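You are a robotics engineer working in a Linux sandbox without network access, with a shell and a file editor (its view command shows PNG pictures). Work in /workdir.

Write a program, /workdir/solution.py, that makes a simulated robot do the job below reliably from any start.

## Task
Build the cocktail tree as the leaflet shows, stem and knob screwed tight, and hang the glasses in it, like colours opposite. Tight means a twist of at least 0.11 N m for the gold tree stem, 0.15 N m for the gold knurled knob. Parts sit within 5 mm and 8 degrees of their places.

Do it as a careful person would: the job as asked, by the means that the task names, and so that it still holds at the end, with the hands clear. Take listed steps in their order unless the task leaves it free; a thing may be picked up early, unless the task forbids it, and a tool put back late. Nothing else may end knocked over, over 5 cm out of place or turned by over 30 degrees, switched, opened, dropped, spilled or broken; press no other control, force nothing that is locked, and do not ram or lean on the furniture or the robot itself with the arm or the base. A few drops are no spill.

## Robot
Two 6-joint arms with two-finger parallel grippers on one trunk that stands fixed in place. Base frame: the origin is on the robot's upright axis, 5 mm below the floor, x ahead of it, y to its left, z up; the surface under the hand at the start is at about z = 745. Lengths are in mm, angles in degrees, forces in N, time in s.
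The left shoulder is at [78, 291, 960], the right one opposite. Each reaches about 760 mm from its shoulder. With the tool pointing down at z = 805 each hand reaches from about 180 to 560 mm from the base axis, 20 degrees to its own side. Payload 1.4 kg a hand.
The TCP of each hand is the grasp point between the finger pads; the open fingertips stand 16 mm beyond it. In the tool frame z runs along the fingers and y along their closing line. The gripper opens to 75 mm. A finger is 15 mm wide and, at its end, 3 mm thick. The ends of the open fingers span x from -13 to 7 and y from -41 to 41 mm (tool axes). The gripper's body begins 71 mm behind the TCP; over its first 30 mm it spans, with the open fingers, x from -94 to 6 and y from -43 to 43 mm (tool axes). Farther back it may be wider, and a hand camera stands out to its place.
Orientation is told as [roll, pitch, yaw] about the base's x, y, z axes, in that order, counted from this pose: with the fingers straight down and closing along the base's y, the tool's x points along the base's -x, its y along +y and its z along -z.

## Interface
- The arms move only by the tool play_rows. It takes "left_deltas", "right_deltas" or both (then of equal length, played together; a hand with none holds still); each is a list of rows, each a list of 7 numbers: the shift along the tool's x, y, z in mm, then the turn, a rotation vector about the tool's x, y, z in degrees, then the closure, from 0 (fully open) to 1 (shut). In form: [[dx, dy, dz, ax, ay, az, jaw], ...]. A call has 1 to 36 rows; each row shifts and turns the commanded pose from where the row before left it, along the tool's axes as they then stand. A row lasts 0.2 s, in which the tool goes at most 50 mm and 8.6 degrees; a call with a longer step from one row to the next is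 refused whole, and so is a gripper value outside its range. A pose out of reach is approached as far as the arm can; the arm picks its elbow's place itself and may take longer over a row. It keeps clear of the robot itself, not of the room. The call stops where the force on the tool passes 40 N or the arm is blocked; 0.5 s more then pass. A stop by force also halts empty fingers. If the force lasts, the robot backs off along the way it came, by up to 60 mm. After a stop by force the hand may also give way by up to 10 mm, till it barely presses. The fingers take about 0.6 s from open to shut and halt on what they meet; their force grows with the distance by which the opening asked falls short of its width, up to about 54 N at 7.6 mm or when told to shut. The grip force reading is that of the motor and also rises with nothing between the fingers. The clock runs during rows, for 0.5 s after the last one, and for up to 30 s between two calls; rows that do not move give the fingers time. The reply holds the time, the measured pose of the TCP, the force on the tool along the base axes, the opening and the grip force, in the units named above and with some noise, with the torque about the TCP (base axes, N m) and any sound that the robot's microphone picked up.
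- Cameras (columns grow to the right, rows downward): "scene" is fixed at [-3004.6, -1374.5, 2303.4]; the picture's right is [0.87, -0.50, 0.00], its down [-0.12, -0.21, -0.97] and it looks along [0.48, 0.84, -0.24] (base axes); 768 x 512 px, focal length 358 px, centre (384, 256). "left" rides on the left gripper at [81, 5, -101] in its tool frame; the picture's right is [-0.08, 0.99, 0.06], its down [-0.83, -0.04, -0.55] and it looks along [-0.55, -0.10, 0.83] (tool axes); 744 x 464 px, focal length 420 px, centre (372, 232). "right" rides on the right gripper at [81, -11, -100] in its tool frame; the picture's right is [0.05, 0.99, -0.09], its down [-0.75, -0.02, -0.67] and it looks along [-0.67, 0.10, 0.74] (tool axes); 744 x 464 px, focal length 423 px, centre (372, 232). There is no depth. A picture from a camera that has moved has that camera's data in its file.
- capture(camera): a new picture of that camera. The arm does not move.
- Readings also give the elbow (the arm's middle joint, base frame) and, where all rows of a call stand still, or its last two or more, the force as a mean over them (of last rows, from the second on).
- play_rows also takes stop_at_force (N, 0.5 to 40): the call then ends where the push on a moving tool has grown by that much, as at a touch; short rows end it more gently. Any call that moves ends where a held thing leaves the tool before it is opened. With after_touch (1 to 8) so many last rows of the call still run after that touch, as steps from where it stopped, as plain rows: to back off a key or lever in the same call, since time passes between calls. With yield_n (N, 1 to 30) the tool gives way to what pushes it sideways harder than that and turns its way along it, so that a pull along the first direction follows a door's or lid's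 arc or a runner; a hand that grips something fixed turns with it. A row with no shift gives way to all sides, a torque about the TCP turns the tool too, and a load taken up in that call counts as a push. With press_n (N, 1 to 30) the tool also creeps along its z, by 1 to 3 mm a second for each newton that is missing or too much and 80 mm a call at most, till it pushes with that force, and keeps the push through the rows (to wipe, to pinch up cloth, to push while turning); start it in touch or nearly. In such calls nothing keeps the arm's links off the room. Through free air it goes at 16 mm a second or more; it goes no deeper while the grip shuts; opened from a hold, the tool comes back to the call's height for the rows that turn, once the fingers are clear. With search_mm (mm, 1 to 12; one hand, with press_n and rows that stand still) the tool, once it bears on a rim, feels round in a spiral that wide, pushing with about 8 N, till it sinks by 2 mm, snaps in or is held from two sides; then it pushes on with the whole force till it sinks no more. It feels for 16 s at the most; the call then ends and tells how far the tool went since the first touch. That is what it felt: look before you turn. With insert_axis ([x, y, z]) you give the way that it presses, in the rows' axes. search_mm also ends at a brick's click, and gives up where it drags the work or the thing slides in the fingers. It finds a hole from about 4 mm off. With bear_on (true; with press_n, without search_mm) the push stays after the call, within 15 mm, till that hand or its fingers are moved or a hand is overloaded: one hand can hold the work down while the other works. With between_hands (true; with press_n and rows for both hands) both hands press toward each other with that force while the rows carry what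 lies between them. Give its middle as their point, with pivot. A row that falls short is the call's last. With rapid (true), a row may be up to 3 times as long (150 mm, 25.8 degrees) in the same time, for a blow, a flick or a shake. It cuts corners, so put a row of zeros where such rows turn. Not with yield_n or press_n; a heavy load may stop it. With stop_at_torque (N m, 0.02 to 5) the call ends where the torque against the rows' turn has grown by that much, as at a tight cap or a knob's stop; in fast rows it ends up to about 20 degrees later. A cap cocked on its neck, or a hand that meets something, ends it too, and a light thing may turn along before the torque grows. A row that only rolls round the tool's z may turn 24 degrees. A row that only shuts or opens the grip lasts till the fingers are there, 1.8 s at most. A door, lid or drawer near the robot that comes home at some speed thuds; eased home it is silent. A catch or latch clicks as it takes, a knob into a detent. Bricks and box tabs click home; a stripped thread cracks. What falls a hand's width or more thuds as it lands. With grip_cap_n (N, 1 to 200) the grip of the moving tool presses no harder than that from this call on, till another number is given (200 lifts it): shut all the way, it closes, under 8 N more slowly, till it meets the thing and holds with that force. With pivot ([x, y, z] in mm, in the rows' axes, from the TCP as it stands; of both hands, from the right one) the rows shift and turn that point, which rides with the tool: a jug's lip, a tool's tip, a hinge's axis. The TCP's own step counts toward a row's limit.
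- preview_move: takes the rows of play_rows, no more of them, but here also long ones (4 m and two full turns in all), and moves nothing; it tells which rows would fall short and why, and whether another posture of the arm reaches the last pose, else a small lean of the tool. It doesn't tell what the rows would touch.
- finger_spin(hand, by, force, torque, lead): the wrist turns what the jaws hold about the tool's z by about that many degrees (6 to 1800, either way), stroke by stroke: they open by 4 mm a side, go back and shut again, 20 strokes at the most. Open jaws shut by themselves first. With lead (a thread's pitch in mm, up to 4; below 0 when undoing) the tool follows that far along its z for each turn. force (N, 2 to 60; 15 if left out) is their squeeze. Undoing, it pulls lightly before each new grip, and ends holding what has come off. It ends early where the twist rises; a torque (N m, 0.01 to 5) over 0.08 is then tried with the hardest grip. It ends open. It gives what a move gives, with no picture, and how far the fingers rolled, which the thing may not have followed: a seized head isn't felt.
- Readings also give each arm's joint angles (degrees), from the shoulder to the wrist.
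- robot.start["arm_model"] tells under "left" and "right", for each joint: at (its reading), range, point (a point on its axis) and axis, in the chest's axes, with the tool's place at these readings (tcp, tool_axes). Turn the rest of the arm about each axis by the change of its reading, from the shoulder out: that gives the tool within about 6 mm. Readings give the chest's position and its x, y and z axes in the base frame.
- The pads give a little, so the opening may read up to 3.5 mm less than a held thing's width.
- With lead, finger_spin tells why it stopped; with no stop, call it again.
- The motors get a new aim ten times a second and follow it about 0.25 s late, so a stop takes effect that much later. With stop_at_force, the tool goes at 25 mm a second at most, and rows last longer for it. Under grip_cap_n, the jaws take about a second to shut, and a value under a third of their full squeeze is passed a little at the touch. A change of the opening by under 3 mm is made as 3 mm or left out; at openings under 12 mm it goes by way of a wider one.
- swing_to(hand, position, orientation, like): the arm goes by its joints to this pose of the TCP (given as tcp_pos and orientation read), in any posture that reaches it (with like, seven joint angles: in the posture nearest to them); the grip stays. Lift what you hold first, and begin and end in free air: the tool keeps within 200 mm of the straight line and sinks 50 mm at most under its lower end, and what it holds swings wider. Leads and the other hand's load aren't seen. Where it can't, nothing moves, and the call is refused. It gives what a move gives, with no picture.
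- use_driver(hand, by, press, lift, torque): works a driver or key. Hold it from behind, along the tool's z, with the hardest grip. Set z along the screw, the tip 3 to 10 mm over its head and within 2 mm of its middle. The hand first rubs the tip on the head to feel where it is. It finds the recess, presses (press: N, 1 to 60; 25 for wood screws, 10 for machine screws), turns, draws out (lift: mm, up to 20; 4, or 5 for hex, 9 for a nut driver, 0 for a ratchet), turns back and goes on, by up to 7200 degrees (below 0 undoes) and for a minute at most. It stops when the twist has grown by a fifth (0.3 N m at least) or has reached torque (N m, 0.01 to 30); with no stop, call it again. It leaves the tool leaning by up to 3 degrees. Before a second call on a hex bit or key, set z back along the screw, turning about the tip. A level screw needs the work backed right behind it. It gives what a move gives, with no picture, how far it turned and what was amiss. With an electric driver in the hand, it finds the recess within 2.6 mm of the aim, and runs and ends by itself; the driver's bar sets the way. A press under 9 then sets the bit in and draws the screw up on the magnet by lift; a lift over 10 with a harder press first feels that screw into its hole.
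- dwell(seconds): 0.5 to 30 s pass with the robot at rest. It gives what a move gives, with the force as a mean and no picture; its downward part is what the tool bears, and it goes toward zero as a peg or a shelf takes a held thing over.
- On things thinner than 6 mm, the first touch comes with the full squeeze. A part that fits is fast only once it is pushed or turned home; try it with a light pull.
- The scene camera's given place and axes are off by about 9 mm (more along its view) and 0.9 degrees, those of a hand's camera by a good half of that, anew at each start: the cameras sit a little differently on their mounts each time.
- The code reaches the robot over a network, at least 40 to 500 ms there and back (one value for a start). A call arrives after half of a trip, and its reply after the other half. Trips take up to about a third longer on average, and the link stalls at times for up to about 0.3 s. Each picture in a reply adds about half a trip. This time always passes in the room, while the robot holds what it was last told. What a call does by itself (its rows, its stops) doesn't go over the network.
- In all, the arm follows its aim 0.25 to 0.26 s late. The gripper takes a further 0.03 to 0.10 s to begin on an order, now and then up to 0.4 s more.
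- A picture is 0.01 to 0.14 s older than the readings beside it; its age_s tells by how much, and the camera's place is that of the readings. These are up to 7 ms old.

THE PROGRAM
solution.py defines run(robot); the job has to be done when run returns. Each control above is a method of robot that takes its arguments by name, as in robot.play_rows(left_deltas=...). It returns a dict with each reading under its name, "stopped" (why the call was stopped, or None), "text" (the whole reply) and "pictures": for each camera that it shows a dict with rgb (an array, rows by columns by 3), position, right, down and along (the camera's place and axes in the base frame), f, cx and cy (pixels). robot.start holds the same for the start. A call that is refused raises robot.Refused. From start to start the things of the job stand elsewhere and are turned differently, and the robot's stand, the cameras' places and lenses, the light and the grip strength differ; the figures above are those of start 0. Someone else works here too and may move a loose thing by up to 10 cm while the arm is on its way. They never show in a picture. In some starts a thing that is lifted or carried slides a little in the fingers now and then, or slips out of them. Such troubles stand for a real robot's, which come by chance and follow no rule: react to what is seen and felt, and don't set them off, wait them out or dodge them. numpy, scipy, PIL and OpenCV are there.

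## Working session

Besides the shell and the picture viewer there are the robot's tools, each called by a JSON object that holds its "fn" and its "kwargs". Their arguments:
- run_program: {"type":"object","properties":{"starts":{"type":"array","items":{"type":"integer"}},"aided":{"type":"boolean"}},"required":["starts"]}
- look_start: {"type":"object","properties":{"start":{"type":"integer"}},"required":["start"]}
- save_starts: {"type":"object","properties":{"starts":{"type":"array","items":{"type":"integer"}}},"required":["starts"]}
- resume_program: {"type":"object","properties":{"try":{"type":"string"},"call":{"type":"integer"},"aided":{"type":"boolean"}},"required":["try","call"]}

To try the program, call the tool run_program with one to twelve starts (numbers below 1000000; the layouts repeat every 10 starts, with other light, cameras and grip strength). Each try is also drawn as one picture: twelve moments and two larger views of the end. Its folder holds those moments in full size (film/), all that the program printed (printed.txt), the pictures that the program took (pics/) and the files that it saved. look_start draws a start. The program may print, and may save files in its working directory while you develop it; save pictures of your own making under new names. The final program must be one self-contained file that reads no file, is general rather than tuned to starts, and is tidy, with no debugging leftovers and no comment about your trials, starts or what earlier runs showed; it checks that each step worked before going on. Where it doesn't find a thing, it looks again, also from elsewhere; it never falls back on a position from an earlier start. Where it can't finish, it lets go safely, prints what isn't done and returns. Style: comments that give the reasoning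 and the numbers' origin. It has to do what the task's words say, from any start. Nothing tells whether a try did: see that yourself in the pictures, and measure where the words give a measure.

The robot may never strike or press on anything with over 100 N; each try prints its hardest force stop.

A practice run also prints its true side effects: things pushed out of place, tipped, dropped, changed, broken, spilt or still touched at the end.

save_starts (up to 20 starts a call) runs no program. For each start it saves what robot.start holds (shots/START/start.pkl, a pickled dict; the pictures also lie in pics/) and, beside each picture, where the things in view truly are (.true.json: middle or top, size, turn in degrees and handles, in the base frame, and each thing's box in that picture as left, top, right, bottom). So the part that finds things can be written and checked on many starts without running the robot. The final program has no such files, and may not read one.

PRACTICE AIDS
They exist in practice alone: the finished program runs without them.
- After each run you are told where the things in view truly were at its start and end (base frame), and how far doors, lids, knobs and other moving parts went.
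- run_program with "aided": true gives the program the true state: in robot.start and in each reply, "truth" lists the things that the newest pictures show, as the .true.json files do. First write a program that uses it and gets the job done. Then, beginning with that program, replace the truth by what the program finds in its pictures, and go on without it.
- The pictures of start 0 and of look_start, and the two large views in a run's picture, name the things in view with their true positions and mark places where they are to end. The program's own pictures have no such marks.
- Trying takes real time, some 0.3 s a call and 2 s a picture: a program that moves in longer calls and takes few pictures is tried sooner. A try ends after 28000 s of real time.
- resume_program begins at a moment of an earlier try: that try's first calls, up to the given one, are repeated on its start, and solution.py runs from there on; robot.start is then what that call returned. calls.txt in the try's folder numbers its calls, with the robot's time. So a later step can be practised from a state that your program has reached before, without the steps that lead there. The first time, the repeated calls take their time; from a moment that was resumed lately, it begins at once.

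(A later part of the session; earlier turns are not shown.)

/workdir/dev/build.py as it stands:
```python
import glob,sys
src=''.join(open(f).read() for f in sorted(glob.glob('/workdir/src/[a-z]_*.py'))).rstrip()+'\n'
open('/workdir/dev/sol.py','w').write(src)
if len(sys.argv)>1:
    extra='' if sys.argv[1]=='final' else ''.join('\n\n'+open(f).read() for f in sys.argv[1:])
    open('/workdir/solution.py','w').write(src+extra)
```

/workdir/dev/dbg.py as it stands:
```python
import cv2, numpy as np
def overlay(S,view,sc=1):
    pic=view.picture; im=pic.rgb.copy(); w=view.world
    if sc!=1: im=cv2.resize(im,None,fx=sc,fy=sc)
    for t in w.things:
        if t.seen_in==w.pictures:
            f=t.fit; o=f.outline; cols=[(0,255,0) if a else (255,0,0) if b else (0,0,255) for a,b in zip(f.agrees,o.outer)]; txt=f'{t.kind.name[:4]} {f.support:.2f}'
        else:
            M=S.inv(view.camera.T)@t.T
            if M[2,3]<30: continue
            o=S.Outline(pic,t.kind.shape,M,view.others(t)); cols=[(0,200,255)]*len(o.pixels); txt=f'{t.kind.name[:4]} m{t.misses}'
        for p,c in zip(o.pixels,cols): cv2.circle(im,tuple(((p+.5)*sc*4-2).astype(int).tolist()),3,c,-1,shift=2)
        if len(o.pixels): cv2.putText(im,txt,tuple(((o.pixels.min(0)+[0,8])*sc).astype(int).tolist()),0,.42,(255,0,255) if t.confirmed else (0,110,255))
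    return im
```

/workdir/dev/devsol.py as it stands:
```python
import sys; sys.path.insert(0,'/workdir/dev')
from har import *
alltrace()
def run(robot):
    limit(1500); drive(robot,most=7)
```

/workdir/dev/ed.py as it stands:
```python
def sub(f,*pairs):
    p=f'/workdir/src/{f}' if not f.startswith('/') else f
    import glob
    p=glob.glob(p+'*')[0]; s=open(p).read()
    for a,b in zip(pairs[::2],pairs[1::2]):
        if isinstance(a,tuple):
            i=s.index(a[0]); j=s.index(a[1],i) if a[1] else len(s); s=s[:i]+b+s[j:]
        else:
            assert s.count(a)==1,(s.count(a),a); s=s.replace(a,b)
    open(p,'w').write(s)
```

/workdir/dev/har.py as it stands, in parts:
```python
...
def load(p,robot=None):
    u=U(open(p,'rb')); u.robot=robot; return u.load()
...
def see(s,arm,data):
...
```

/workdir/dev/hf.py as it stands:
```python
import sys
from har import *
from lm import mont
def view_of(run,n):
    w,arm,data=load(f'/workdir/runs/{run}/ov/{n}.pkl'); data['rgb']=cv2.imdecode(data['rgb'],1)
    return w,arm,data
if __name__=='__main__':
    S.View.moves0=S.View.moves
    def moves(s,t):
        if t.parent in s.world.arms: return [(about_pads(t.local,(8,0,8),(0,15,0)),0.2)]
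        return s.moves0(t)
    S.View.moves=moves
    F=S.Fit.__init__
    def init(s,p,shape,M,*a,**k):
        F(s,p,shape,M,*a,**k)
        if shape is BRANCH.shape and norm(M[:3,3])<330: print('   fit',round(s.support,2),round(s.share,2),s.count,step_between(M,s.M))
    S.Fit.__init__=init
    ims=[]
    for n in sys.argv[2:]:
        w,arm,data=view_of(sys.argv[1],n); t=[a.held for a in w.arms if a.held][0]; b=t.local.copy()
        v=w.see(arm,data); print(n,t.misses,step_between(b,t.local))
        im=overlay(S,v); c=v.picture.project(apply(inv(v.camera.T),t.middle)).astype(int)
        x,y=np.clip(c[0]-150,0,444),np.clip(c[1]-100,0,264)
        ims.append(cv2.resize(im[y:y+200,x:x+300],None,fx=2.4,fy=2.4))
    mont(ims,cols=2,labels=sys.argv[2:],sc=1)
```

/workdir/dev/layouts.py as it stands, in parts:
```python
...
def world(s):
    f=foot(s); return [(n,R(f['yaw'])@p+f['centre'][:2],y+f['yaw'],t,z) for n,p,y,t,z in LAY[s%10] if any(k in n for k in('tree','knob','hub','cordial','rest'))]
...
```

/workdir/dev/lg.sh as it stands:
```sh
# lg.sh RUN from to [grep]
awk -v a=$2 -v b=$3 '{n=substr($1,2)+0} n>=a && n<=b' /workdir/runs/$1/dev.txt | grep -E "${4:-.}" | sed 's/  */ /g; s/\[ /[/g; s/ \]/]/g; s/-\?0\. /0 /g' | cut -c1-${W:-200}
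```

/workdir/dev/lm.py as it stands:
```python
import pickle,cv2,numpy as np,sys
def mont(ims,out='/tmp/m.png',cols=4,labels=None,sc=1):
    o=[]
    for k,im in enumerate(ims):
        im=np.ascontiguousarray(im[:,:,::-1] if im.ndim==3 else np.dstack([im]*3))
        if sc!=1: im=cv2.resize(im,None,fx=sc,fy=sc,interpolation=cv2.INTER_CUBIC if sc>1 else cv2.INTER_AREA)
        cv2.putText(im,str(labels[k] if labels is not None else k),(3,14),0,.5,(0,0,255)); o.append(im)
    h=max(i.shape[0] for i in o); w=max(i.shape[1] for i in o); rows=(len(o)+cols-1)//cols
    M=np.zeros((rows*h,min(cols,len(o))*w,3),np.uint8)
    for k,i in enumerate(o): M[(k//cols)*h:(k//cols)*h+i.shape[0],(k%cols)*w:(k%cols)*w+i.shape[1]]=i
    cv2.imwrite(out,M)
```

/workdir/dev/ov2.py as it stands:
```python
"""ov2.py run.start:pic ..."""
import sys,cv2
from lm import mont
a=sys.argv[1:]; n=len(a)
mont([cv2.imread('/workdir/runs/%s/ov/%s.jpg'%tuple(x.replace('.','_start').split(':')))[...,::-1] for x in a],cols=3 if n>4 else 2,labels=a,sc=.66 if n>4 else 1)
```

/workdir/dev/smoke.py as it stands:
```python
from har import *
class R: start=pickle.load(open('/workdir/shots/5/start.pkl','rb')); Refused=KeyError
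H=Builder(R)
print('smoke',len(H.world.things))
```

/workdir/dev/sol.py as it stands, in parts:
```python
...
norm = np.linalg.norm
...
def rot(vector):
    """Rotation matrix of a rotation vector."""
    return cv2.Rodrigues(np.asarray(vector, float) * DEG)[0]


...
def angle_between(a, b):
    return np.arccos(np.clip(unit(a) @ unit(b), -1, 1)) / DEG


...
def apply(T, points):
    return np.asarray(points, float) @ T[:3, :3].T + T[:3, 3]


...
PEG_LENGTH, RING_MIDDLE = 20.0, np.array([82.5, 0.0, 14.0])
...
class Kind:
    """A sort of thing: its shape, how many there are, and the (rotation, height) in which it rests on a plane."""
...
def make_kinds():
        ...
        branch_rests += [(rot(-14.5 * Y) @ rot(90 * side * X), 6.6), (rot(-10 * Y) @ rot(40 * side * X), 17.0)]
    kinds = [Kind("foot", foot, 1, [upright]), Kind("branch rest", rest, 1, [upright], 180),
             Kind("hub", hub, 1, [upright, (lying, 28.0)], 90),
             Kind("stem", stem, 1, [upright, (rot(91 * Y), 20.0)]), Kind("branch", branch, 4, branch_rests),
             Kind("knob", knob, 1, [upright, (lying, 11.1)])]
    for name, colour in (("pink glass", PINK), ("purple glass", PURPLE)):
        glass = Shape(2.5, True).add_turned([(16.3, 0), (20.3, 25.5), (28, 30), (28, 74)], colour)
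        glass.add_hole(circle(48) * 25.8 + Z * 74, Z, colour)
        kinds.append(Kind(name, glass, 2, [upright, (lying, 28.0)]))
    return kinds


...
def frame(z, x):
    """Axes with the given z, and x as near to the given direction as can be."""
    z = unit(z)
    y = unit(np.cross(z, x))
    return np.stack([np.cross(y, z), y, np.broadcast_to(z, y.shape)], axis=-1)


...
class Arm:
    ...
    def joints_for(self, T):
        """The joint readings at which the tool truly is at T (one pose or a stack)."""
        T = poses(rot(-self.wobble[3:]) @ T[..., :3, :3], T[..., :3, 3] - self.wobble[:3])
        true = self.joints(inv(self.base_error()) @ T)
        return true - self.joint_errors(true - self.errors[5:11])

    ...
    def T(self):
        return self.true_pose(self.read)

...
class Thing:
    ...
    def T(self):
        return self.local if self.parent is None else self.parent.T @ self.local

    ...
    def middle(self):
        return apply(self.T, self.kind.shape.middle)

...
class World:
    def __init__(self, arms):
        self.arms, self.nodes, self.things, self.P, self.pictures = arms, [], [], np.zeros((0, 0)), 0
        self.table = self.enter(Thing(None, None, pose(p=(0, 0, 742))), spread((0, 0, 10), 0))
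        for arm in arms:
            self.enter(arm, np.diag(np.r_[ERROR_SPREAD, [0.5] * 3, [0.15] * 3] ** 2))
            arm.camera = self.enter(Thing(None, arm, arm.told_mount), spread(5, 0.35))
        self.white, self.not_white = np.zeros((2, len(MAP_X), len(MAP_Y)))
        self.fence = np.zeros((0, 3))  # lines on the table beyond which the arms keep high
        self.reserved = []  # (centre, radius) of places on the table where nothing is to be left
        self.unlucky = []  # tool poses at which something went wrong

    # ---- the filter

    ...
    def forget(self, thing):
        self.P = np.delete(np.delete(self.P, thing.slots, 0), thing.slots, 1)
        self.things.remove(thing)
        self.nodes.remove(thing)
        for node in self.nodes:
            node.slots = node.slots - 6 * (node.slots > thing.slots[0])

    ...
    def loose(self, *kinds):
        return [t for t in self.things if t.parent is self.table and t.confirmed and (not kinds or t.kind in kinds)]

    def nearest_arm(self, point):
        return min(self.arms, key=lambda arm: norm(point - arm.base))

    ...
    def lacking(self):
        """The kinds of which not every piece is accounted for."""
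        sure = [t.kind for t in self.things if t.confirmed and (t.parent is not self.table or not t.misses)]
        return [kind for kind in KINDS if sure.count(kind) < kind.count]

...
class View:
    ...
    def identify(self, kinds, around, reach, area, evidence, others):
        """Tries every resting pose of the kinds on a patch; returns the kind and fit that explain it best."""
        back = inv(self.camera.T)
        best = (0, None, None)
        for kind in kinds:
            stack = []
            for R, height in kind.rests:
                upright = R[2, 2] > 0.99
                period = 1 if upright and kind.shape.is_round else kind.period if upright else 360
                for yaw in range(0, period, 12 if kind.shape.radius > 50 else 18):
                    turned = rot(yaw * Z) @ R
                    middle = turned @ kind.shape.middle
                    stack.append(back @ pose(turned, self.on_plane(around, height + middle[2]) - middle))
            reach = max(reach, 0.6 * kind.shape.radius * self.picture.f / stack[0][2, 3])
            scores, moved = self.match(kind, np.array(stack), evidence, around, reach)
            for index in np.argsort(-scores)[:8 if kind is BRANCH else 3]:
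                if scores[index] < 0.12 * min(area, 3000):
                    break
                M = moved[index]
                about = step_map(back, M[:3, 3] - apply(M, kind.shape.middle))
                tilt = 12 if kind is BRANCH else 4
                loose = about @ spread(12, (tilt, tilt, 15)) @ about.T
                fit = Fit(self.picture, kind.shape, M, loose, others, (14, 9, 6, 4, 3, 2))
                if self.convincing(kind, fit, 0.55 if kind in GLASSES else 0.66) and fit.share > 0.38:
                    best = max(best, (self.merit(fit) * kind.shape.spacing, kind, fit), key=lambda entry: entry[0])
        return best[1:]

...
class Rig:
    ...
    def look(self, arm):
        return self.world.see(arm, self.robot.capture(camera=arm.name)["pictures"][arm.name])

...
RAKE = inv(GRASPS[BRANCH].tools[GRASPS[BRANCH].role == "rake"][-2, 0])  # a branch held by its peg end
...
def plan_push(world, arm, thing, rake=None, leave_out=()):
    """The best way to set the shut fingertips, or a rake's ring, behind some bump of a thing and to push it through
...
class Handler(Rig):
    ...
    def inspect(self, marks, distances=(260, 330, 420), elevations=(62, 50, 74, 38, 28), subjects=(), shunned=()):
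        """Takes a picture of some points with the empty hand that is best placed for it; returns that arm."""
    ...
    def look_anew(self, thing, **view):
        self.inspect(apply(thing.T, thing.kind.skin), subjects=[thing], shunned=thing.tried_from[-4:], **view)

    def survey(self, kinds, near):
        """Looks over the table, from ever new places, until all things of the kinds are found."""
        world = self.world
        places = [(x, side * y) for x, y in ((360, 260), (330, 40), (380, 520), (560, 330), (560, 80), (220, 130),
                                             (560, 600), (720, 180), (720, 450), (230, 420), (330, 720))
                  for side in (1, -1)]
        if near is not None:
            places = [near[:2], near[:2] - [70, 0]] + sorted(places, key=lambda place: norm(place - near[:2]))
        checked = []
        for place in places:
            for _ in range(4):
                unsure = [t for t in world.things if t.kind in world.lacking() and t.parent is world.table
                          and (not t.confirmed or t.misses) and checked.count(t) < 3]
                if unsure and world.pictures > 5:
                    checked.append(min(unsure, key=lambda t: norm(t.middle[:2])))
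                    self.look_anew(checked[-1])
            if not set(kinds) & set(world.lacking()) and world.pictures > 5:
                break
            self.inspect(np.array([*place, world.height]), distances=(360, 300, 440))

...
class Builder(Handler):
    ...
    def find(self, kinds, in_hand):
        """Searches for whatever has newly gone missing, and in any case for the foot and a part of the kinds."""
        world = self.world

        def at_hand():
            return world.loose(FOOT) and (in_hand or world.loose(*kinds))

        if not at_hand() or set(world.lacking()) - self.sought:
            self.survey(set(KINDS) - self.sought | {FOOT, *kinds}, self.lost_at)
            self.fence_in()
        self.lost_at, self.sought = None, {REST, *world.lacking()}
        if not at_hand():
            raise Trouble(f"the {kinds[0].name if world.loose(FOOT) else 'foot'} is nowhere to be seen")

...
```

```bash
cd /workdir/dev; cp -r ../src src_052; cat > e1.py <<'EOF'
from ed import sub
sub('c_', '''        kinds.append(Kind(name, glass, 2, [upright, (lying, 28.0)]))
''', '''        kinds.append(Kind(name, glass, 2, [upright, (lying, 28.0), (rot(69 * Y), 15.2)]))  # on base edge and shoulder
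''')
sub('f_', '''        self.unlucky = []  # tool poses at which something went wrong
''', '''        self.unlucky = []  # tool poses at which something went wrong
        self.elusive = []  # kinds, once for each time that they have just been searched for in vain
''', '''            stack = []
            for R, height in kind.rests:
''', '''            # A part that is not found in any of these may lean on something, and so lie any way at all.
            odd = Rotation.random(80, self.world.pictures).as_matrix() if kind in self.world.elusive else []
            stack, unsure = [], kind is BRANCH or kind in self.world.elusive
            for R, height in kind.rests + [(R, -(kind.shape.points @ R[2]).min()) for R in odd]:
''', '''[:8 if kind is BRANCH else 3]''', '''[:8 if unsure else 3]''', '''tilt = 12 if kind is BRANCH else 4''', '''tilt = 12 if unsure else 4''')
sub('i_', '''        checked = []
        for place in places:
''', '''        checked, aside = [], rot(137 * len(world.elusive) * Z) @ X * 80 * bool(world.elusive)
        for place in places:
''', '''self.inspect(np.array([*place, world.height]), distances''', '''self.inspect(aside + [*place, world.height], distances''')
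sub('j_', '''        self.lost_at, self.sought = None, {REST, *world.lacking()}
        if not at_hand():
''', '''        self.sought, world.elusive = {REST, *world.lacking()}, [] if at_hand() else world.elusive + kinds
        if not at_hand():
''')
EOF
python3 e1.py; echo "World.elusive=[]" >> har.py; python3 build.py; python3 smoke.py; cat > t3.py <<'EOF'
import sys
from har import *
from hf import view_of
# detection with random poses only
for K in (HUB,STEM,KNOB,BRANCH,PINK_GLASS):
    o=[]; t0=time.time(); ok=bad=tot=0
    for run,n in [(r,n) for r in ('051_start132','051_start136') for n in (3,4,5,6,7)]:
        w,arm,data=view_of(run,n); w.see(arm,data); true=[t.T for t in w.things if t.kind is K and t.seen_in==w.pictures and t.share>.6]; al=[t.T for t in w.things if t.kind is K]
        w,arm,data=view_of(run,n)
        for t in list(w.things):
            if t.kind is K: w.forget(t)
        r=K.rests; K.rests=[]; w.elusive=[K]; w.see(arm,data); K.rests=r
        tot+=len(true)
        for t in w.things:
            if t.kind is K:
                g=any(norm(t.middle-apply(T,K.shape.middle))<25 and (K is HUB and abs(t.T[2,2])>.97 or angle_between(t.T[:3,2],T[:3,2])<15) for T in al); ok+=g; bad+=not g
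                if not g: o.append((run[-3:],n,t.middle.round(),t.T[2,:3].round(1)))
    print(K.name,tot,ok,bad,round(time.time()-t0),o)
EOF
python3 t3.py
```

```text
smoke 3
hub 5 5 1 27 [('132', 5, array([361., 168., 768.]), array([0.2, 0.7, 0.7]))]
stem 4 5 0 62 []
knob 6 6 0 34 []
branch 12 10 4 71 [('132', 4, array([551., 106., 776.]), array([-0.6, -0.8, -0. ])), ('136', 4, array([519., 436., 761.]), array([0.2, 0.5, 0.9])), ('136', 7, array([208., 489., 770.]), array([-0.3,  0.4, -0.8])), ('136', 7, array([505., 481., 768.]), array([-0.2,  0.2, -1. ]))]
pink glass 6 6 1 28 [('136', 3, array([587.,  54., 785.]), array([-0.5,  0.7, -0.5]))]
```

```bash
cd /workdir/dev; awk 'length>120{print FILENAME": "FNR": "length}' ../src/*.py; cp devsol.py ../solution.py; df -h /workdir | tail -1
```

```text
/dev/vda        252G   17G   65G  21% /
```

{"fn": "run_program", "kwargs": {"starts": [202,107,140,165], "aided": true}}

```text
start 202: the program ran to its end; ended at 849 s after 471 calls; force stops 0; side effects: none; picture: runs/053_start202/film.png
truly, at the start (base frame, mm): marble tree foot middle [590.0, -507.0, 766.0], turned -148.0 degrees; walnut hub middle [453.0, -747.0, 758.0], turned -86.0 degrees; gold tree branch middle [842.0, -163.0, 766.0], turned 174.0 degrees; purple cordial glass middle [500.0, -670.0, 782.0], turned -30.0 degrees; gold tree branch middle [475.0, -224.0, 750.0], turned -144.0 degrees; pink cordial glass middle [344.0, -829.0, 782.0], turned -40.0 degrees; gold tree branch middle [438.0, -346.0, 750.0], turned -56.0 degrees; purple cordial glass middle [362.0, -637.0, 782.0], turned -18.0 degrees; gold tree branch middle [797.0, -448.0, 750.0], turned 9.0 degrees; pink cordial glass middle [295.0, -609.0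, 782.0], turned 152.0 degrees; gold tree stem middle [270.0, -478.0, 764.0], turned 2.0 degrees; gold knurled knob middle [417.0, -485.0, 757.0], turned 29.0 degrees
truly, at the end (base frame, mm): marble tree foot middle [434.0, -411.0, 766.0], turned -162.0 degrees; walnut hub middle [453.0, -747.0, 758.0], turned -86.0 degrees; gold tree branch middle [767.0, -187.0, 766.0], turned 122.0 degrees; purple cordial glass middle [500.0, -670.0, 782.0], turned -30.0 degrees; gold tree branch middle [619.0, -322.0, 750.0], turned 120.0 degrees; pink cordial glass middle [344.0, -829.0, 782.0], turned -40.0 degrees; gold tree branch middle [276.0, -738.0, 750.0], turned 30.0 degrees; purple cordial glass middle [362.0, -637.0, 782.0], turned -18.0 degrees; pink cordial glass middle [295.0, -609.0, 782.0], turned 152.0 degrees; gold tree stem middle [270.0, -478.0, 764.0], turned 2.0 degrees; beech branch rest middle [748.0, -212.0, 757.0], turned -142.0 degrees
149 Setback: the right arm was stopped on its way: stopped in row 8 (right hand): the held thing left the tool; the commanded pose is now the measured one.
368 Setback: the branch cannot be taken as planned.
385 Setback: the branch cannot be taken as planned.
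401 Setback: the branch cannot be taken as planned.
438 Setback: the branch cannot be taken as planned.
454 Setback: the branch cannot be taken as planned.
470 Setback: the branch cannot be taken as planned.
[471] END 0 pics 114 cpu 147

start 107: the program ran to its end; ended at 1474 s after 880 calls; force stops 0; side effects: none; picture: runs/053_start107/film.png
truly, at the start (base frame, mm): marble tree foot middle [544.0, 5.0, 754.0], turned -92.0 degrees; walnut hub middle [361.0, 21.0, 746.0], turned 5.0 degrees; gold tree branch middle [666.0, 444.0, 738.0], turned -1.0 degrees; purple cordial glass middle [466.0, -155.0, 770.0], turned 98.0 degrees; gold tree branch middle [338.0, 186.0, 738.0], turned -117.0 degrees; pink cordial glass middle [612.0, -177.0, 770.0], turned -82.0 degrees; gold tree branch middle [605.0, 212.0, 738.0], turned 9.0 degrees; purple cordial glass middle [352.0, -173.0, 770.0], turned -48.0 degrees; gold tree branch middle [389.0, 371.0, 738.0], turned 126.0 degrees; pink cordial glass middle [413.0, -387.0, 770.0], turned -43.0 degrees; gold tree stem middle [494.0, -246.0, 752.0], turned 55.0 degrees; gold knurled knob middle [352.0, -80.0, 745.0], turned -158.0 degrees; beech branch rest middle [509.0, 359.0, 745.0], turned -101.0 degrees
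truly, at the end (base frame, mm): marble tree foot middle [362.0, -36.0, 754.0], turned -122.0 degrees; walnut hub middle [362.0, -36.0, 896.0], turned 86.0 degrees; gold tree branch middle [368.0, 33.0, 905.0], turned 86.0 degrees; purple cordial glass middle [262.0, -28.0, 930.0], turned -28.0 degrees; gold tree branch middle [357.0, -105.0, 905.0], turned -94.0 degrees; pink cordial glass middle [354.0, -136.0, 930.0], turned -160.0 degrees; gold tree branch middle [293.0, -31.0, 905.0], turned 176.0 degrees; purple cordial glass middle [463.0, -44.0, 930.0], turned -39.0 degrees; gold tree branch middle [431.0, -41.0, 905.0], turned -4.0 degrees; pink cordial glass middle [370.0, 65.0, 930.0], turned -48.0 degrees; gold tree stem middle [362.0, -36.0, 841.0], turned -34.0 degrees; gold knurled knob middle [362.0, -36.0, 932.0], turned -55.0 degrees; beech branch rest middle [509.0, 359.0, 745.0], turned -101.0 degrees
The tree is built and the glasses hang in it.
[880] END 11 pics 186 cpu 130

start 140: the program ran to its end; ended at 1227 s after 774 calls; force stops 0; side effects: none; picture: runs/053_start140/film.png
truly, at the start (base frame, mm): marble tree foot middle [493.0, 161.0, 753.0], turned -94.0 degrees; walnut hub middle [332.0, 120.0, 746.0], turned -78.0 degrees; gold tree branch middle [524.0, 551.0, 738.0], turned -54.0 degrees; purple cordial glass middle [523.0, -116.0, 770.0], turned -68.0 degrees; gold tree branch middle [477.0, 384.0, 754.0], turned -171.0 degrees; pink cordial glass middle [587.0, -59.0, 770.0], turned -173.0 degrees; gold tree branch middle [315.0, 232.0, 738.0], turned 171.0 degrees; purple cordial glass middle [666.0, -140.0, 770.0], turned -73.0 degrees; gold tree branch middle [489.0, 296.0, 754.0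], turned 8.0 degrees; pink cordial glass middle [621.0, -282.0, 770.0], turned -35.0 degrees; gold tree stem middle [501.0, 6.0, 752.0], turned 25.0 degrees; gold knurled knob middle [241.0, 32.0, 744.0], turned 24.0 degrees; beech branch rest middle [443.0, 389.0, 745.0], turned -82.0 degrees
truly, at the end (base frame, mm): marble tree foot middle [412.0, 107.0, 753.0], turned -96.0 degrees; walnut hub middle [413.0, 107.0, 896.0], turned 106.0 degrees; gold tree branch middle [346.0, 88.0, 905.0], turned -164.0 degrees; purple cordial glass middle [510.0, 135.0, 929.0], turned -113.0 degrees; gold tree branch middle [432.0, 40.0, 905.0], turned -74.0 degrees; pink cordial glass middle [384.0, 204.0, 929.0], turned 158.0 degrees; gold tree branch middle [479.0, 126.0, 905.0], turned 16.0 degrees; purple cordial glass middle [316.0, 79.0, 929.0], turned 26.0 degrees; gold tree branch middle [393.0, 174.0, 905.0], turned 106.0 degrees; pink cordial glass middle [441.0, 11.0, 930.0], turned -63.0 degrees; gold tree stem middle [412.0, 107.0, 841.0], turned 35.0 degrees; gold knurled knob middle [412.0, 107.0, 932.0], turned 51.0 degrees; beech branch rest middle [442.0, 389.0, 745.0], turned -83.0 degrees
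26 Setback: the left arm was stopped on its way: stopped in row 5 (left hand): the held thing left the tool; the commanded pose is now the measured one.
111 Setback: the left arm was stopped on its way: stopped in row 4 (left hand): the held thing left the tool; the commanded pose is now the measured one.
The tree is built and the glasses hang in it.
[774] END 11 pics 155 cpu 71

start 165: the program ran to its end; ended at 1136 s after 724 calls; force stops 0; side effects: none; picture: runs/053_start165/film.png
truly, at the start (base frame, mm): marble tree foot middle [396.0, -21.0, 757.0], turned 57.0 degrees; walnut hub middle [598.0, -387.0, 750.0], turned -116.0 degrees; gold tree branch middle [272.0, 157.0, 742.0], turned -79.0 degrees; purple cordial glass middle [310.0, -357.0, 774.0], turned 148.0 degrees; gold tree branch middle [413.0, 405.0, 742.0], turned -2.0 degrees; pink cordial glass middle [429.0, -371.0, 774.0], turned -149.0 degrees; gold tree branch middle [569.0, 180.0, 742.0], turned 22.0 degrees; purple cordial glass middle [355.0, -231.0, 774.0], turned -118.0 degrees; gold tree branch middle [610.0, 24.0, 742.0], turned 103.0 degrees; pink cordial glass middle [574.0, -520.0, 774.0], turned 149.0 degrees; gold tree stem middle [286.0, -488.0, 755.0], turned 144.0 degrees; gold knurled knob middle [580.0, -167.0, 748.0], turned -180.0 degrees; beech branch rest middle [409.0, 228.0, 749.0], turned -103.0 degrees
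truly, at the end (base frame, mm): marble tree foot middle [354.0, -61.0, 757.0], turned 47.0 degrees; walnut hub middle [354.0, -61.0, 900.0], turned -7.0 degrees; gold tree branch middle [422.0, -70.0, 908.0], turned -7.0 degrees; purple cordial glass middle [455.0, -73.0, 933.0], turned -131.0 degrees; gold tree branch middle [362.0, 8.0, 908.0], turned 83.0 degrees; pink cordial glass middle [365.0, 40.0, 933.0], turned -154.0 degrees; gold tree branch middle [345.0, -130.0, 908.0], turned -97.0 degrees; purple cordial glass middle [255.0, -48.0, 933.0], turned 138.0 degrees; gold tree branch middle [285.0, -53.0, 908.0], turned 173.0 degrees; pink cordial glass middle [341.0, -160.0, 933.0], turned 159.0 degrees; gold tree stem middle [354.0, -61.0, 845.0], turned -62.0 degrees; gold knurled knob middle [354.0, -61.0, 935.0], turned -32.0 degrees; beech branch rest middle [409.0, 228.0, 749.0], turned -103.0 degrees
561 Setback: the tree is not where it was.
The tree is built and the glasses hang in it.
[724] END 11 pics 141 cpu 74
```

```bash
cd /workdir/dev; W=190 bash lg.sh 053_start202 150 472 '>>|TROUBLE' | cut -c1-150 | tail -70
```

```text
[307 519] >> push right branch[787.9 -174.3 769.4]
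[323 551] >> set_aside branch[777.7 -175.5 770.6]
[323 551] >> fetch branch[777.7 -175.5 770.6] 
[323 551] >> make_way branch[777.7 -175.5 770.6]
[323 551] >> look_anew branch[777.7 -175.5 770.6]
[325 556] >> push right branch[778.1 -175.8 770.4]
[339 580] >> set_aside branch[775. -175.9 771.3]
[339 580] >> fetch branch[775. -175.9 771.3] 
[339 580] >> make_way branch[775. -175.9 771.3]
[339 580] >> look_anew branch[775. -175.9 771.3]
[341 586] >> push right branch[776.7 -177.8 769.7]
[353 609] >> set_aside branch[776.2 -176.9 769.8]
[353 609] >> fetch branch[776.2 -176.9 769.8] 
[353 609] >> make_way branch[776.2 -176.9 769.8]
[353 609] >> look_anew branch[776.2 -176.9 769.8]
[355 613] >> push right branch[775.8 -177. 770.1]
[366 636] >> set_aside branch[749.5 -191.6 770.4]
[366 636] >> fetch branch[749.5 -191.6 770.4] 
[366 636] >> pick right branch[749.5 -191.6 770.4] 
[368 640] ## TROUBLE the branch cannot be taken as planned ['set_aside:2204', 'fetch:2035', 'pick:1940', 'approach:1919']
[369 643] >> set_aside branch[774.7 -177.6 770.4]
[369 643] >> fetch branch[774.7 -177.6 770.4] 
[369 643] >> make_way branch[774.7 -177.6 770.4]
[369 643] >> look_anew branch[774.7 -177.6 770.4]
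[371 646] >> push right branch[774.8 -177.4 770.5]
[383 670] >> set_aside branch[748.7 -191.7 770.5]
[383 670] >> fetch branch[748.7 -191.7 770.5] 
[383 670] >> pick right branch[748.7 -191.7 770.5] 
[385 675] ## TROUBLE the branch cannot be taken as planned ['set_aside:2204', 'fetch:2035', 'pick:1940', 'approach:1919']
[386 678] >> set_aside branch[773.5 -177.9 770.5]
[386 678] >> fetch branch[773.5 -177.9 770.5] 
[386 678] >> make_way branch[773.5 -177.9 770.5]
[386 678] >> look_anew branch[773.5 -177.9 770.5]
[388 681] >> push right branch[774.5 -177.7 770.5]
[399 704] >> set_aside branch[746.8 -192.9 770.7]
[399 704] >> fetch branch[746.8 -192.9 770.7] 
[399 704] >> pick right branch[746.8 -192.9 770.7] 
[401 708] ## TROUBLE the branch cannot be taken as planned ['set_aside:2204', 'fetch:2035', 'pick:1940', 'approach:1919']
[402 711] >> set_aside branch[773.5 -177.6 770.7]
[402 711] >> fetch branch[773.5 -177.6 770.7] 
[402 711] >> make_way branch[773.5 -177.6 770.7]
[402 711] >> look_anew branch[773.5 -177.6 770.7]
[404 714] >> push right branch[773.2 -177.6 770.8]
[420 742] >> set_aside branch[771.2 -181. 771.4]
[420 742] >> fetch branch[771.2 -181. 771.4] 
[420 742] >> make_way branch[771.2 -181. 771.4]
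[420 742] >> look_anew branch[771.2 -181. 771.4]
[422 747] >> push right branch[771.6 -180.7 771.4]
[436 773] >> set_aside branch[744.5 -196.7 771.3]
[436 773] >> fetch branch[744.5 -196.7 771.3] 
[436 773] >> pick right branch[744.5 -196.7 771.3] 
[438 777] ## TROUBLE the branch cannot be taken as planned ['set_aside:2204', 'fetch:2035', 'pick:1940', 'approach:1919']
[439 780] >> set_aside branch[770.5 -180.9 771.2]
[439 780] >> fetch branch[770.5 -180.9 771.2] 
[439 780] >> make_way branch[770.5 -180.9 771.2]
[439 780] >> look_anew branch[770.5 -180.9 771.2]
[441 784] >> push right branch[770.5 -180.8 771.2]
[452 808] >> set_aside branch[743.6 -194.9 771.1]
[452 808] >> fetch branch[743.6 -194.9 771.1] 
[452 808] >> pick right branch[743.6 -194.9 771.1] 
[454 812] ## TROUBLE the branch cannot be taken as planned ['set_aside:2204', 'fetch:2035', 'pick:1940', 'approach:1919']
[455 815] >> set_aside branch[770.1 -181.7 771.1]
[455 815] >> fetch branch[770.1 -181.7 771.1] 
[455 815] >> make_way branch[770.1 -181.7 771.1]
[455 815] >> look_anew branch[770.1 -181.7 771.1]
[457 819] >> push right branch[770.2 -181.7 771.1]
[468 842] >> set_aside branch[741.5 -198.1 771.]
[468 842] >> fetch branch[741.5 -198.1 771.] 
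[468 842] >> pick right branch[741.5 -198.1 771.] 
[470 846] ## TROUBLE the branch cannot be taken as planned ['set_aside:2204', 'fetch:2035', 'pick:1940', 'approach:1919']
```

```bash
cd /workdir/dev; W=190 bash lg.sh 053_start165 548 562 | cut -c1-190 | tail -22
```

```text
[548 867] l 3 [3.8 -0.3 32.1 0 0.1 -0.2] 0.67 -> [606.6 42.5 773.7] [-6.9 -50.6 -72.4] F [-7.1 2.2 0.2] t -0.02 w 25.2 0.1 
[549 868] l 1 [-0.3 2.3 -0.5 -0.6 0.1 0.3] 0.67 -> [609.5 43.2 771.8] [-5.9 -50.5 -72.6] F [-2. 0.2 1.2] t -0.03 w 25.2 0.1 
[550 870] l 3 [-1.4 0.1 20.4 0.3 0.1 0.2] 0.67 -> [614.6 25.5 764.2] [-5.1 -50.9 -73.2] F [9.5 -2.9 -0.8] t -0.05 w 25.2 0.1 
[551 870] l 1 [4.5 -1.4 1.4 0.7 0.4 -0.2] 0.67 -> [612.8 23.1 763.2] [-5.5 -50.9 -73.7] F [-7.9 1.3 1.6] t 0.08 w 25.2 0.7 
[552 871] l 1 [4.9 0.8 -0.8 -0.1 0.4 -0.6] 0.67 -> [614.5 26.4 762.1] [-5.5 -51.2 -73.3] F [9.8 -2.8 -0.5] t 0.03 w 25.2 0.8 
[553 872] l 1 [2.4 -1.6 0.8 0.2 0.7 -0.3] 0.67 -> [612.2 25.1 761.3] [-6.2 -50.5 -73.1] F [-7. 1.5 2.5] t -0.05 w 25.2 0.1 
[554 873] l 2 [0 0 0 0 0 0.] 1.0 {'grip_cap_n': 200} -> [613. 25.7 761.3] [-5.7 -50.5 -73.5] F [1.8 -1.6 1.6] t 0.01 w 11.2 50.9 
[555 875] l 4 [-22.3 -2.7 -19.8 0 0 -0.] 1.0 -> [602.5 30.8 768.6] [-8.9 -48.3 -70.8] F [0.3 0 -1.4] t -0.02 w 11.2 51.2 
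[556 875] PIC 87 l 0.5s 4 bran m1; HELD bran[0 0 0 0 0 0.] unseen
[557 882] l 31 [-113.6 -245.4 -73.9 -46.9 2.9 -54.9] 1.0 -> [294.6 -45.1 962.6] [-0.2 -31.9 -7.] F [-0.1 -0.1 -0.4] t -0.07 w 11.2 50.4 
[558 886] r 15 [16.4 104.2 73.5 -53.3 -6.1 -78.7] 0.0 -> [264.1 -245.4 1040.2] [-2.5 -45.7 81.] F [-0.7 -1.2 1.] t -0.02 w 75.0 0.1 
[559 886] PIC 88 r 0.4s 7 bran[-2.8 -0.9 -3.3 1.3 0.7 0.7] s0.88/0.63
[560 886] PIC 89 l 1.0s 6 bran m1; knob m1; HELD bran[-0.2 0 -0.1 0 -0.1 -0.] unseen; hub m1; bran m1
[561 886] PIC 90 r 0.4s 6 hub m2
[561 886] ## TROUBLE the tree is not where it was ['fit:2471', 'insert:2394', 'line_up:2380']
[562 891] r {'seconds': 2} -> [264.1 -245.4 1040.2] [-2.5 -45.7 81.] F [-0.1 -0.2 0.6] t -0.03 w 75.0 0.1 
[562 891] CHECKPOINT 
[562 891] >> fetch branch[291.4 -44.2 951.4] 
```

```bash
cd /workdir/dev; W=190 bash lg.sh 053_start202 0 307 '>> (push|rake|draw)|TROUBLE' | cut -c1-100; W=190 bash lg.sh 053_start202 386 401 | cut -c1-190; cat t2.py; cat t1.py
```

```text
[102 178] >> draw_foot
[122 206] >> draw_foot
[149 245] ## TROUBLE the right arm was stopped on its way: stopped in row 8 (right hand): the held t
[200 319] >> push right branch[845.1 -158.5 768.3]
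[216 347] >> push right branch[842.7 -158.5 768.4]
[229 372] >> push right branch[838.5 -159.1 768.9]
[243 400] >> push right branch[805.6 -164.5 769.4]
[259 429] >> push right branch[795.5 -171.9 769.5]
[273 457] >> push right branch[795.7 -171.6 769.4]
[290 487] >> push right branch[795.5 -171.9 769.7]
[307 519] >> push right branch[787.9 -174.3 769.4]
[386 678] r {'seconds': 2} -> [671.6 -180.8 829.4] [29.3 -30.7 -53.] F [-1.2 0 0.1] t 0.02 w 44.7 0.0 
[386 678] CHECKPOINT 
[386 678] >> set_aside branch[773.5 -177.9 770.5]
[386 678] >> fetch branch[773.5 -177.9 770.5] 
[386 678] >> make_way branch[773.5 -177.9 770.5]
[386 678] >> look_anew branch[773.5 -177.9 770.5]
[387 681] r 9 [-16.2 -24.6 -186. -3.5 13.2 -51.9] 0.0 -> [569.4 -214.2 979.] [-0.6 -28.8 9.6] F [2.3 1. 0.] t 0.02 w 74.7 0.1 
[388 681] PIC 96 r 0.1s 2 
[388 681] >> push right branch[774.5 -177.7 770.5]
[389 689] r 16 [-35.4 4.8 203.3 -12.3 -31.1 94.8] 0.4 -> [723.3 -208.6 850.3] [64.1 -7.1 -93.6] F [0.4 0.1 1.1] t 0.06 w 44.7 0.0 
[390 689] PIC 97 r 0.1s 2 
[391 692] r 3 [0.2 -13.1 4.8 0 0 0.2] 0.98 -> [721.7 -211.7 835.6] [64.4 -6.8 -94.] F [-1.6 -0.8 1.3] t -0.02 w 1.5 0.1 
[392 693] r 5 [4.2 -31.9 18. 0.5 0.2 0.2] 0.98 -> [721.9 -212.3 795.2] [63.5 -6.7 -93.8] F [-4.3 -1.2 1.2] t -0.01 w 1.5 0.1 
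[393 694] r 1 [0.3 4.1 -0.1 -0.4 0 0.2] 0.98 -> [724.2 -212.2 799.] [63.8 -6.7 -93.9] F [-0.6 0.5 1.3] t 0.01 w 1.5 0.0 
[394 695] r 4 [1.9 -12.7 5.7 -0.1 0.1 0.1] 0.98 -> [723.6 -212.1 785.8] [64.1 -6.6 -94.] F [-1.4 0 0.9] t -0.04 w 1.5 0.1 
[395 700] r 20 [-21.9 -18.5 -27.9 0 0 0.] 0.98 -> [691.2 -229.9 782.8] [64.7 -5.8 -94.1] F [2.4 0.2 -0.9] t -0.06 w 1.5 0.0 
[396 701] r 1 [0.8 -0.5 -1.2 -0.8 -0.1 0.3] 0.98 -> [689.8 -230.3 782.5] [65.2 -5.6 -94.4] F [1.5 0.7 -0.9] t 0.04 w 1.5 0.1 
[397 702] r 3 [7.4 8.5 8.9 0 0 0.] 0.98 -> [701.3 -226.3 788.] [65.3 -5.8 -94.5] F [-4.5 -1.4 1.] t 0.02 w 1.5 0.0 
[398 704] r 7 [-7. 62.4 -29.2 0 0 -0.] 0.98 -> [700.4 -226.3 850.5] [64.8 -5.9 -94.4] F [3.4 0.7 -2.3] t 0.03 w 1.5 0.0 
[399 704] PIC 98 r 0.1s 1 
[399 704] CHECKPOINT 
[399 704] >> set_aside branch[746.8 -192.9 770.7]
[399 704] >> fetch branch[746.8 -192.9 770.7] 
[399 704] >> pick right branch[746.8 -192.9 770.7] 
[400 708] r 12 [76.1 -4. 0.7 19.3 15.1 -44.6] 0.4 -> [668.9 -184.8 830.1] [29.3 -30.8 -53.3] F [-5.2 -1.7 0.4] t -0.01 w 45.3 0.2 
[401 708] PIC 99 r 0.1s 2 bran[26.7 15.3 0 0 0 0.] s0.93/0.77
[401 708] ## TROUBLE the branch cannot be taken as planned ['set_aside:2204', 'fetch:2035', 'pick:1940', 'approach:1919']
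import re
from har import *
from hf import view_of
run=sys.argv[1]; prev=None; pic=None
for l in open(f'/workdir/runs/{run}/dev.txt'):
    m=re.search(r'PIC (\d+)',l)
    if m: pic=int(m[1])
    m=re.match(r'\[(\d+) \d+\] [lr] (\d+) \[(.*?)\] ([\d.]+)\s+-> \[(.*?)\] \[(.*?)\]',l)
    if not m: continue
    f=lambda s:np.array(s.split(),float)
    T=pose(Rotation.from_euler('xyz',f(m[6]),degrees=True).as_matrix()@DOWN,f(m[5]))
    if m[2]=='20' and norm(f(m[3])[3:])<.01:
        w,arm,_=view_of(run,pic); t=max(w.loose(BRANCH),key=w.remoteness); ring=apply(t.T,RING_MIDDLE)
        tip=apply(arm.held.local,RING_MIDDLE) if arm.held else 16*Z
        a,b=(apply(arm.true_pose(x),tip) for x in (prev,T))
        o=Obstacles(w,arm,[t],other_arm=False); g=o.of_hand(arm.true_pose(prev)[None],hand_spheres(2))
        R=frame(Z,b-a); print(m[1],'tip-ring',(a-ring)@R,(b-ring)@R,'ringtop',round(ring[2]-w.height,1),'gap',g,'roll',arm.joints(prev)[5].round(),'lean',angle_between(prev[:3,2],-Z).round())
    prev=T
from har import *
for f in ('046_start162/ck/179','046_start172/ck/208'):
    H=load(f'/workdir/runs/{f}.pkl'); w=H.world; t=max(w.loose(BRANCH),key=w.remoteness); arm=w.nearest_arm(t.middle)
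    ring=apply(t.T,RING_MIDDLE); print(f,ring,norm((ring-arm.base)[:2]),w.height,w.loose(REST)[0].middle, t.T[:3,3])
    for rake in (None,RAKE):
        p=plan_push(w,arm,t,rake)
        if p: print(p.cost,p.way,apply(p.tool@(rake if rake is not None else np.eye(4)),RING_MIDDLE-4*Z if rake is not None else 16*Z),arm.joints_for(p.tool))
    T=t.T
    for d in range(0,110,10): print(d,round(H.best_grasp(t,shifted(T,d*unit((arm.base-ring)*[1,1,0])),False)[0],1),end='; ')
```

```bash
cd /workdir/dev; python3 t2.py 053_start202; python3 ov2.py 053.202:96 053.202:97 053.202:98 053.202:99
```

```text
210 tip-ring [10.3 15.   0. ] [61.  15.  -9.9] ringtop 38.6 gap [2.4] roll -91.0 lean 67.0
223 tip-ring [ 5.6 28.9 -1.2] [ 45.6  28.9 -10.2] ringtop 38.7 gap [0.8] roll 89.0 lean 67.0
237 tip-ring [ 3.7  1.8 -3.9] [40.5  1.8 -6.6] ringtop 38.8 gap [6.9] roll 91.0 lean 62.0
253 tip-ring [-11.1  24.4   2.1] [28.6 24.4 -2.2] ringtop 39.2 gap [1.8] roll 90.0 lean 70.0
267 tip-ring [ 19.9  32.2 -10.9] [ 55.5  32.2 -11.2] ringtop 39.2 gap [0.7] roll -91.0 lean 58.0
282 tip-ring [23.8 37.5 -7.7] [ 61.4  37.5 -10.8] ringtop 39.0 gap [3.7] roll 89.0 lean 56.0
301 tip-ring [-16.4  26.1   3.3] [26.4 26.1 -9.5] ringtop 39.0 gap [2.5] roll 90.0 lean 70.0
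319 tip-ring [-22.3  28.4   4.2] [15.3 28.4  1.5] ringtop 38.6 gap [2.7] roll 90.0 lean 70.0
335 tip-ring [-8.2 39.2  2.4] [ 34.5  39.2 -10.9] ringtop 39.7 gap [7.1] roll 90.0 lean 67.0
349 tip-ring [40.8 41.  -9.4] [ 75.7  41.  -10.7] ringtop 38.8 gap [2.] roll -91.0 lean 50.0
362 tip-ring [ 44.8  40.4 -11. ] [ 80.9  40.4 -11.7] ringtop 39.1 gap [0.4] roll 89.0 lean 64.0
379 tip-ring [38.6 39.6 -9.8] [ 74.4  39.6 -10.7] ringtop 39.1 gap [1.2] roll 89.0 lean 64.0
395 tip-ring [41.7 40.6 -7.7] [ 78.4  40.6 -10.2] ringtop 39.2 gap [3.4] roll 89.0 lean 64.0
416 tip-ring [-3.1 25.5  3. ] [ 43.7  25.5 -19.1] ringtop 39.2 gap [5.5] roll 90.0 lean 70.0
432 tip-ring [41.4 40.9 -8.2] [ 77.   40.9 -10.7] ringtop 39.9 gap [3.5] roll 89.0 lean 64.0
448 tip-ring [37.6 39.8 -9.5] [ 72.3  39.8 -10.7] ringtop 39.6 gap [2.4] roll 89.0 lean 64.0
464 tip-ring [39.6 39.5 -8.2] [ 75.7  39.5 -10.3] ringtop 39.6 gap [3.7] roll 89.0 lean 64.0
```

View /tmp/m.png

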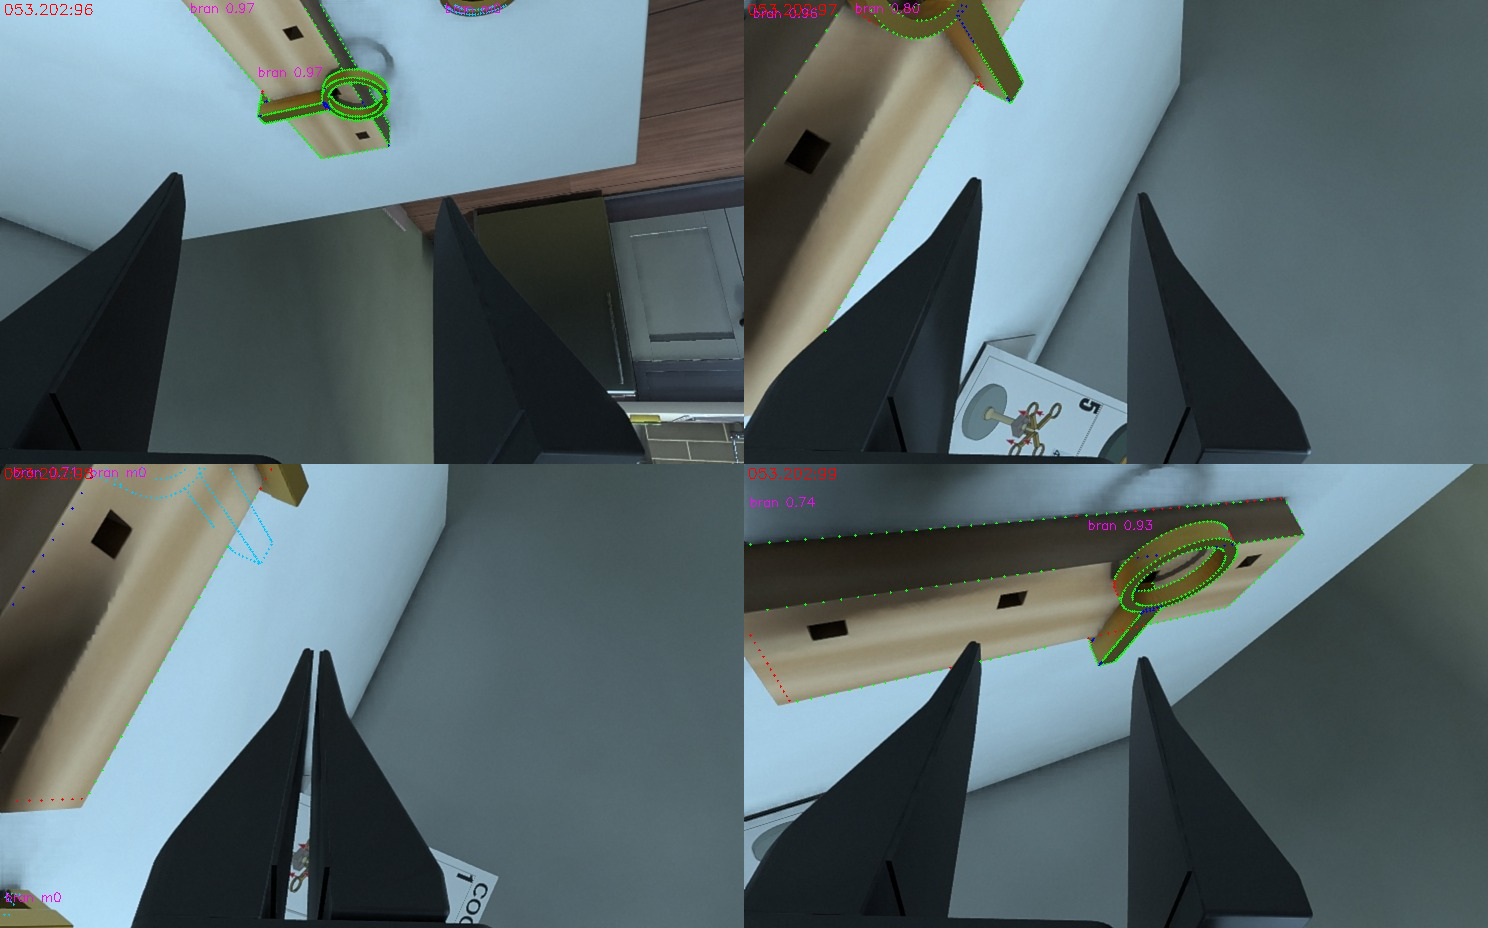

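```bash
cd /workdir/dev; cat > e1.py <<'EOF'
from ed import sub
sub('h_', '''    middle = np.array([*body[:, :2].mean(0), world.height])
    if norm((body''', '''    if norm((body''', '''    # A part that lies across the rest would topple off if pushed sideways, and may take the rest along a little.
''', '''    # A branch that lies across the rest would topple off if pushed sideways. It is drawn by its ring, and its peg
    # may take the rest along a little.
''', '''    longest = min(''', '''    middle = np.r_[(apply(thing.T, RING_MIDDLE) if props and thing.kind is BRANCH else body.mean(0))[:2], world.height]
    longest = min(''', '''            holds[(rests.min(-1) > 12) & (ndimage.morphological_gradient(rests, (1, 9, 5))[..., 0] < 1.5)] = 2.6
''', '''            flat = ndimage.morphological_gradient(rests, (1, 9, 5))[..., 0] < 1.5
            holds[flat & (rests.min(-1) > top.min() + 9)] = 2.6
''')
sub('i_', '''        self.look(arm)
        if thing.misses:
            self.look_anew(thing)
''', '''        self.look(arm)
        if thing.seen_in != self.world.pictures:
            self.look_anew(thing)
''')
EOF
python3 e1.py; python3 build.py; python3 smoke.py; ls ../runs/053_start202/ck | sort -n | tr '\n' ' '; cat > t1.py <<'EOF'
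from har import *
for f in sys.argv[1:]:
    H=load('/workdir/runs/'+f.replace('.','_start').replace(':','/ck/')+'.pkl'); w=H.world; t=max(w.loose(BRANCH),key=w.remoteness); arm=w.nearest_arm(t.middle)
    ring=apply(t.T,RING_MIDDLE); print(f,ring,norm((ring-arm.base)[:2]).round())
    for rake in (None,RAKE):
        p=plan_push(w,arm,t,rake)
        if p: print('  ',round(p.cost,1),p.way,(apply(p.tool@(rake if rake is not None else np.eye(4)),RING_MIDDLE-4*Z if rake is not None else 16*Z)-ring)@frame(Z,p.way),arm.joints_for(p.tool),angle_between(p.tool[:3,2],-Z).round())
        else: print('   none')
EOF
python3 t1.py 053.202:198 053.202:241 053.202:271 053.202:386 046.162:179 046.172:208
```

```text
smoke 3
0.pkl 87.pkl 102.pkl 122.pkl 139.pkl 150.pkl 181.pkl 198.pkl 214.pkl 227.pkl 241.pkl 257.pkl 271.pkl 288.pkl 305.pkl 323.pkl 339.pkl 353.pkl 366.pkl 369.pkl 383.pkl 386.pkl 399.pkl 402.pkl 420.pkl 436.pkl 439.pkl 452.pkl 455.pkl 468.pkl 053.202:198 [ 814.9 -155.6  785.2] 769.0
   -2.0 [-43.3 -25.    0. ] [ 0.   0.  -2.3] [ 10.8  91.9  25.4  -3.9 104.   89.9] 67.0
   0.5 [-43.3 -25.    0. ] [ 0.4  1.8 14.6] [ 11.3  65.   68.2 -16.7  90.2 -89.8] 63.0
053.202:241 [ 778.8 -152.5  785.5] 734.0
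   -0.6 [-34.6 -20.    0. ] [ 2.   0.  -5.5] [ 11.4  78.4  43.8   3.2  76.7 -90.2] 55.0
   2.7 [-34.6 -20.    0. ] [ 0.4  2.7 14.3] [ 11.8  60.7  60.   10.7  90.  -89.9] 48.0
053.202:271 [ 769.3 -156.3  786.2] 724.0
   -1.2 [-34.6 -20.    0. ] [-2.  -0.  -7.9] [ 11.6  76.4  48.1   0.9  77.  -89.9] 55.0
   2.3 [-34.6 -20.    0. ] [ 0.4  1.9 14.2] [ 12.1  56.1  87.  -26.5  90.5 -89.7] 63.0
053.202:386 [ 754.5 -154.2  787.4] 710.0
   -0.5 [-34.6 -20.    0. ] [ 0.   0.  -8.5] [ 11.7  74.4  47.8   9.5  77.  -90.1] 49.0
   3.1 [-34.6 -20.    0. ] [ 0.1  2.1 14. ] [ 12.3  53.2  89.2 -22.6  90.4 -89.9] 60.0
046.162:179 [ 818.2 -170.7  783.3] 769.0
   -2.3 [-43.3 -25.    0. ] [ 4.  -0.  -2.2] [ 10.7  91.3  23.9   1.4 103.6  89.6] 64.0
   0.3 [-43.3 -25.    0. ] [ 1.3  1.9 14.8] [ 11.2  66.8  53.7   5.2  89.8 -90.3] 54.0
046.172:208 [571.3 922.4 784.9] 805.0
   none
   2.3 [-17.1 -47.    0. ] [ 0.4  1.7 15.1] [-51.7  74.8  46.4  -3.7  89.1  89.5] 63.0
```

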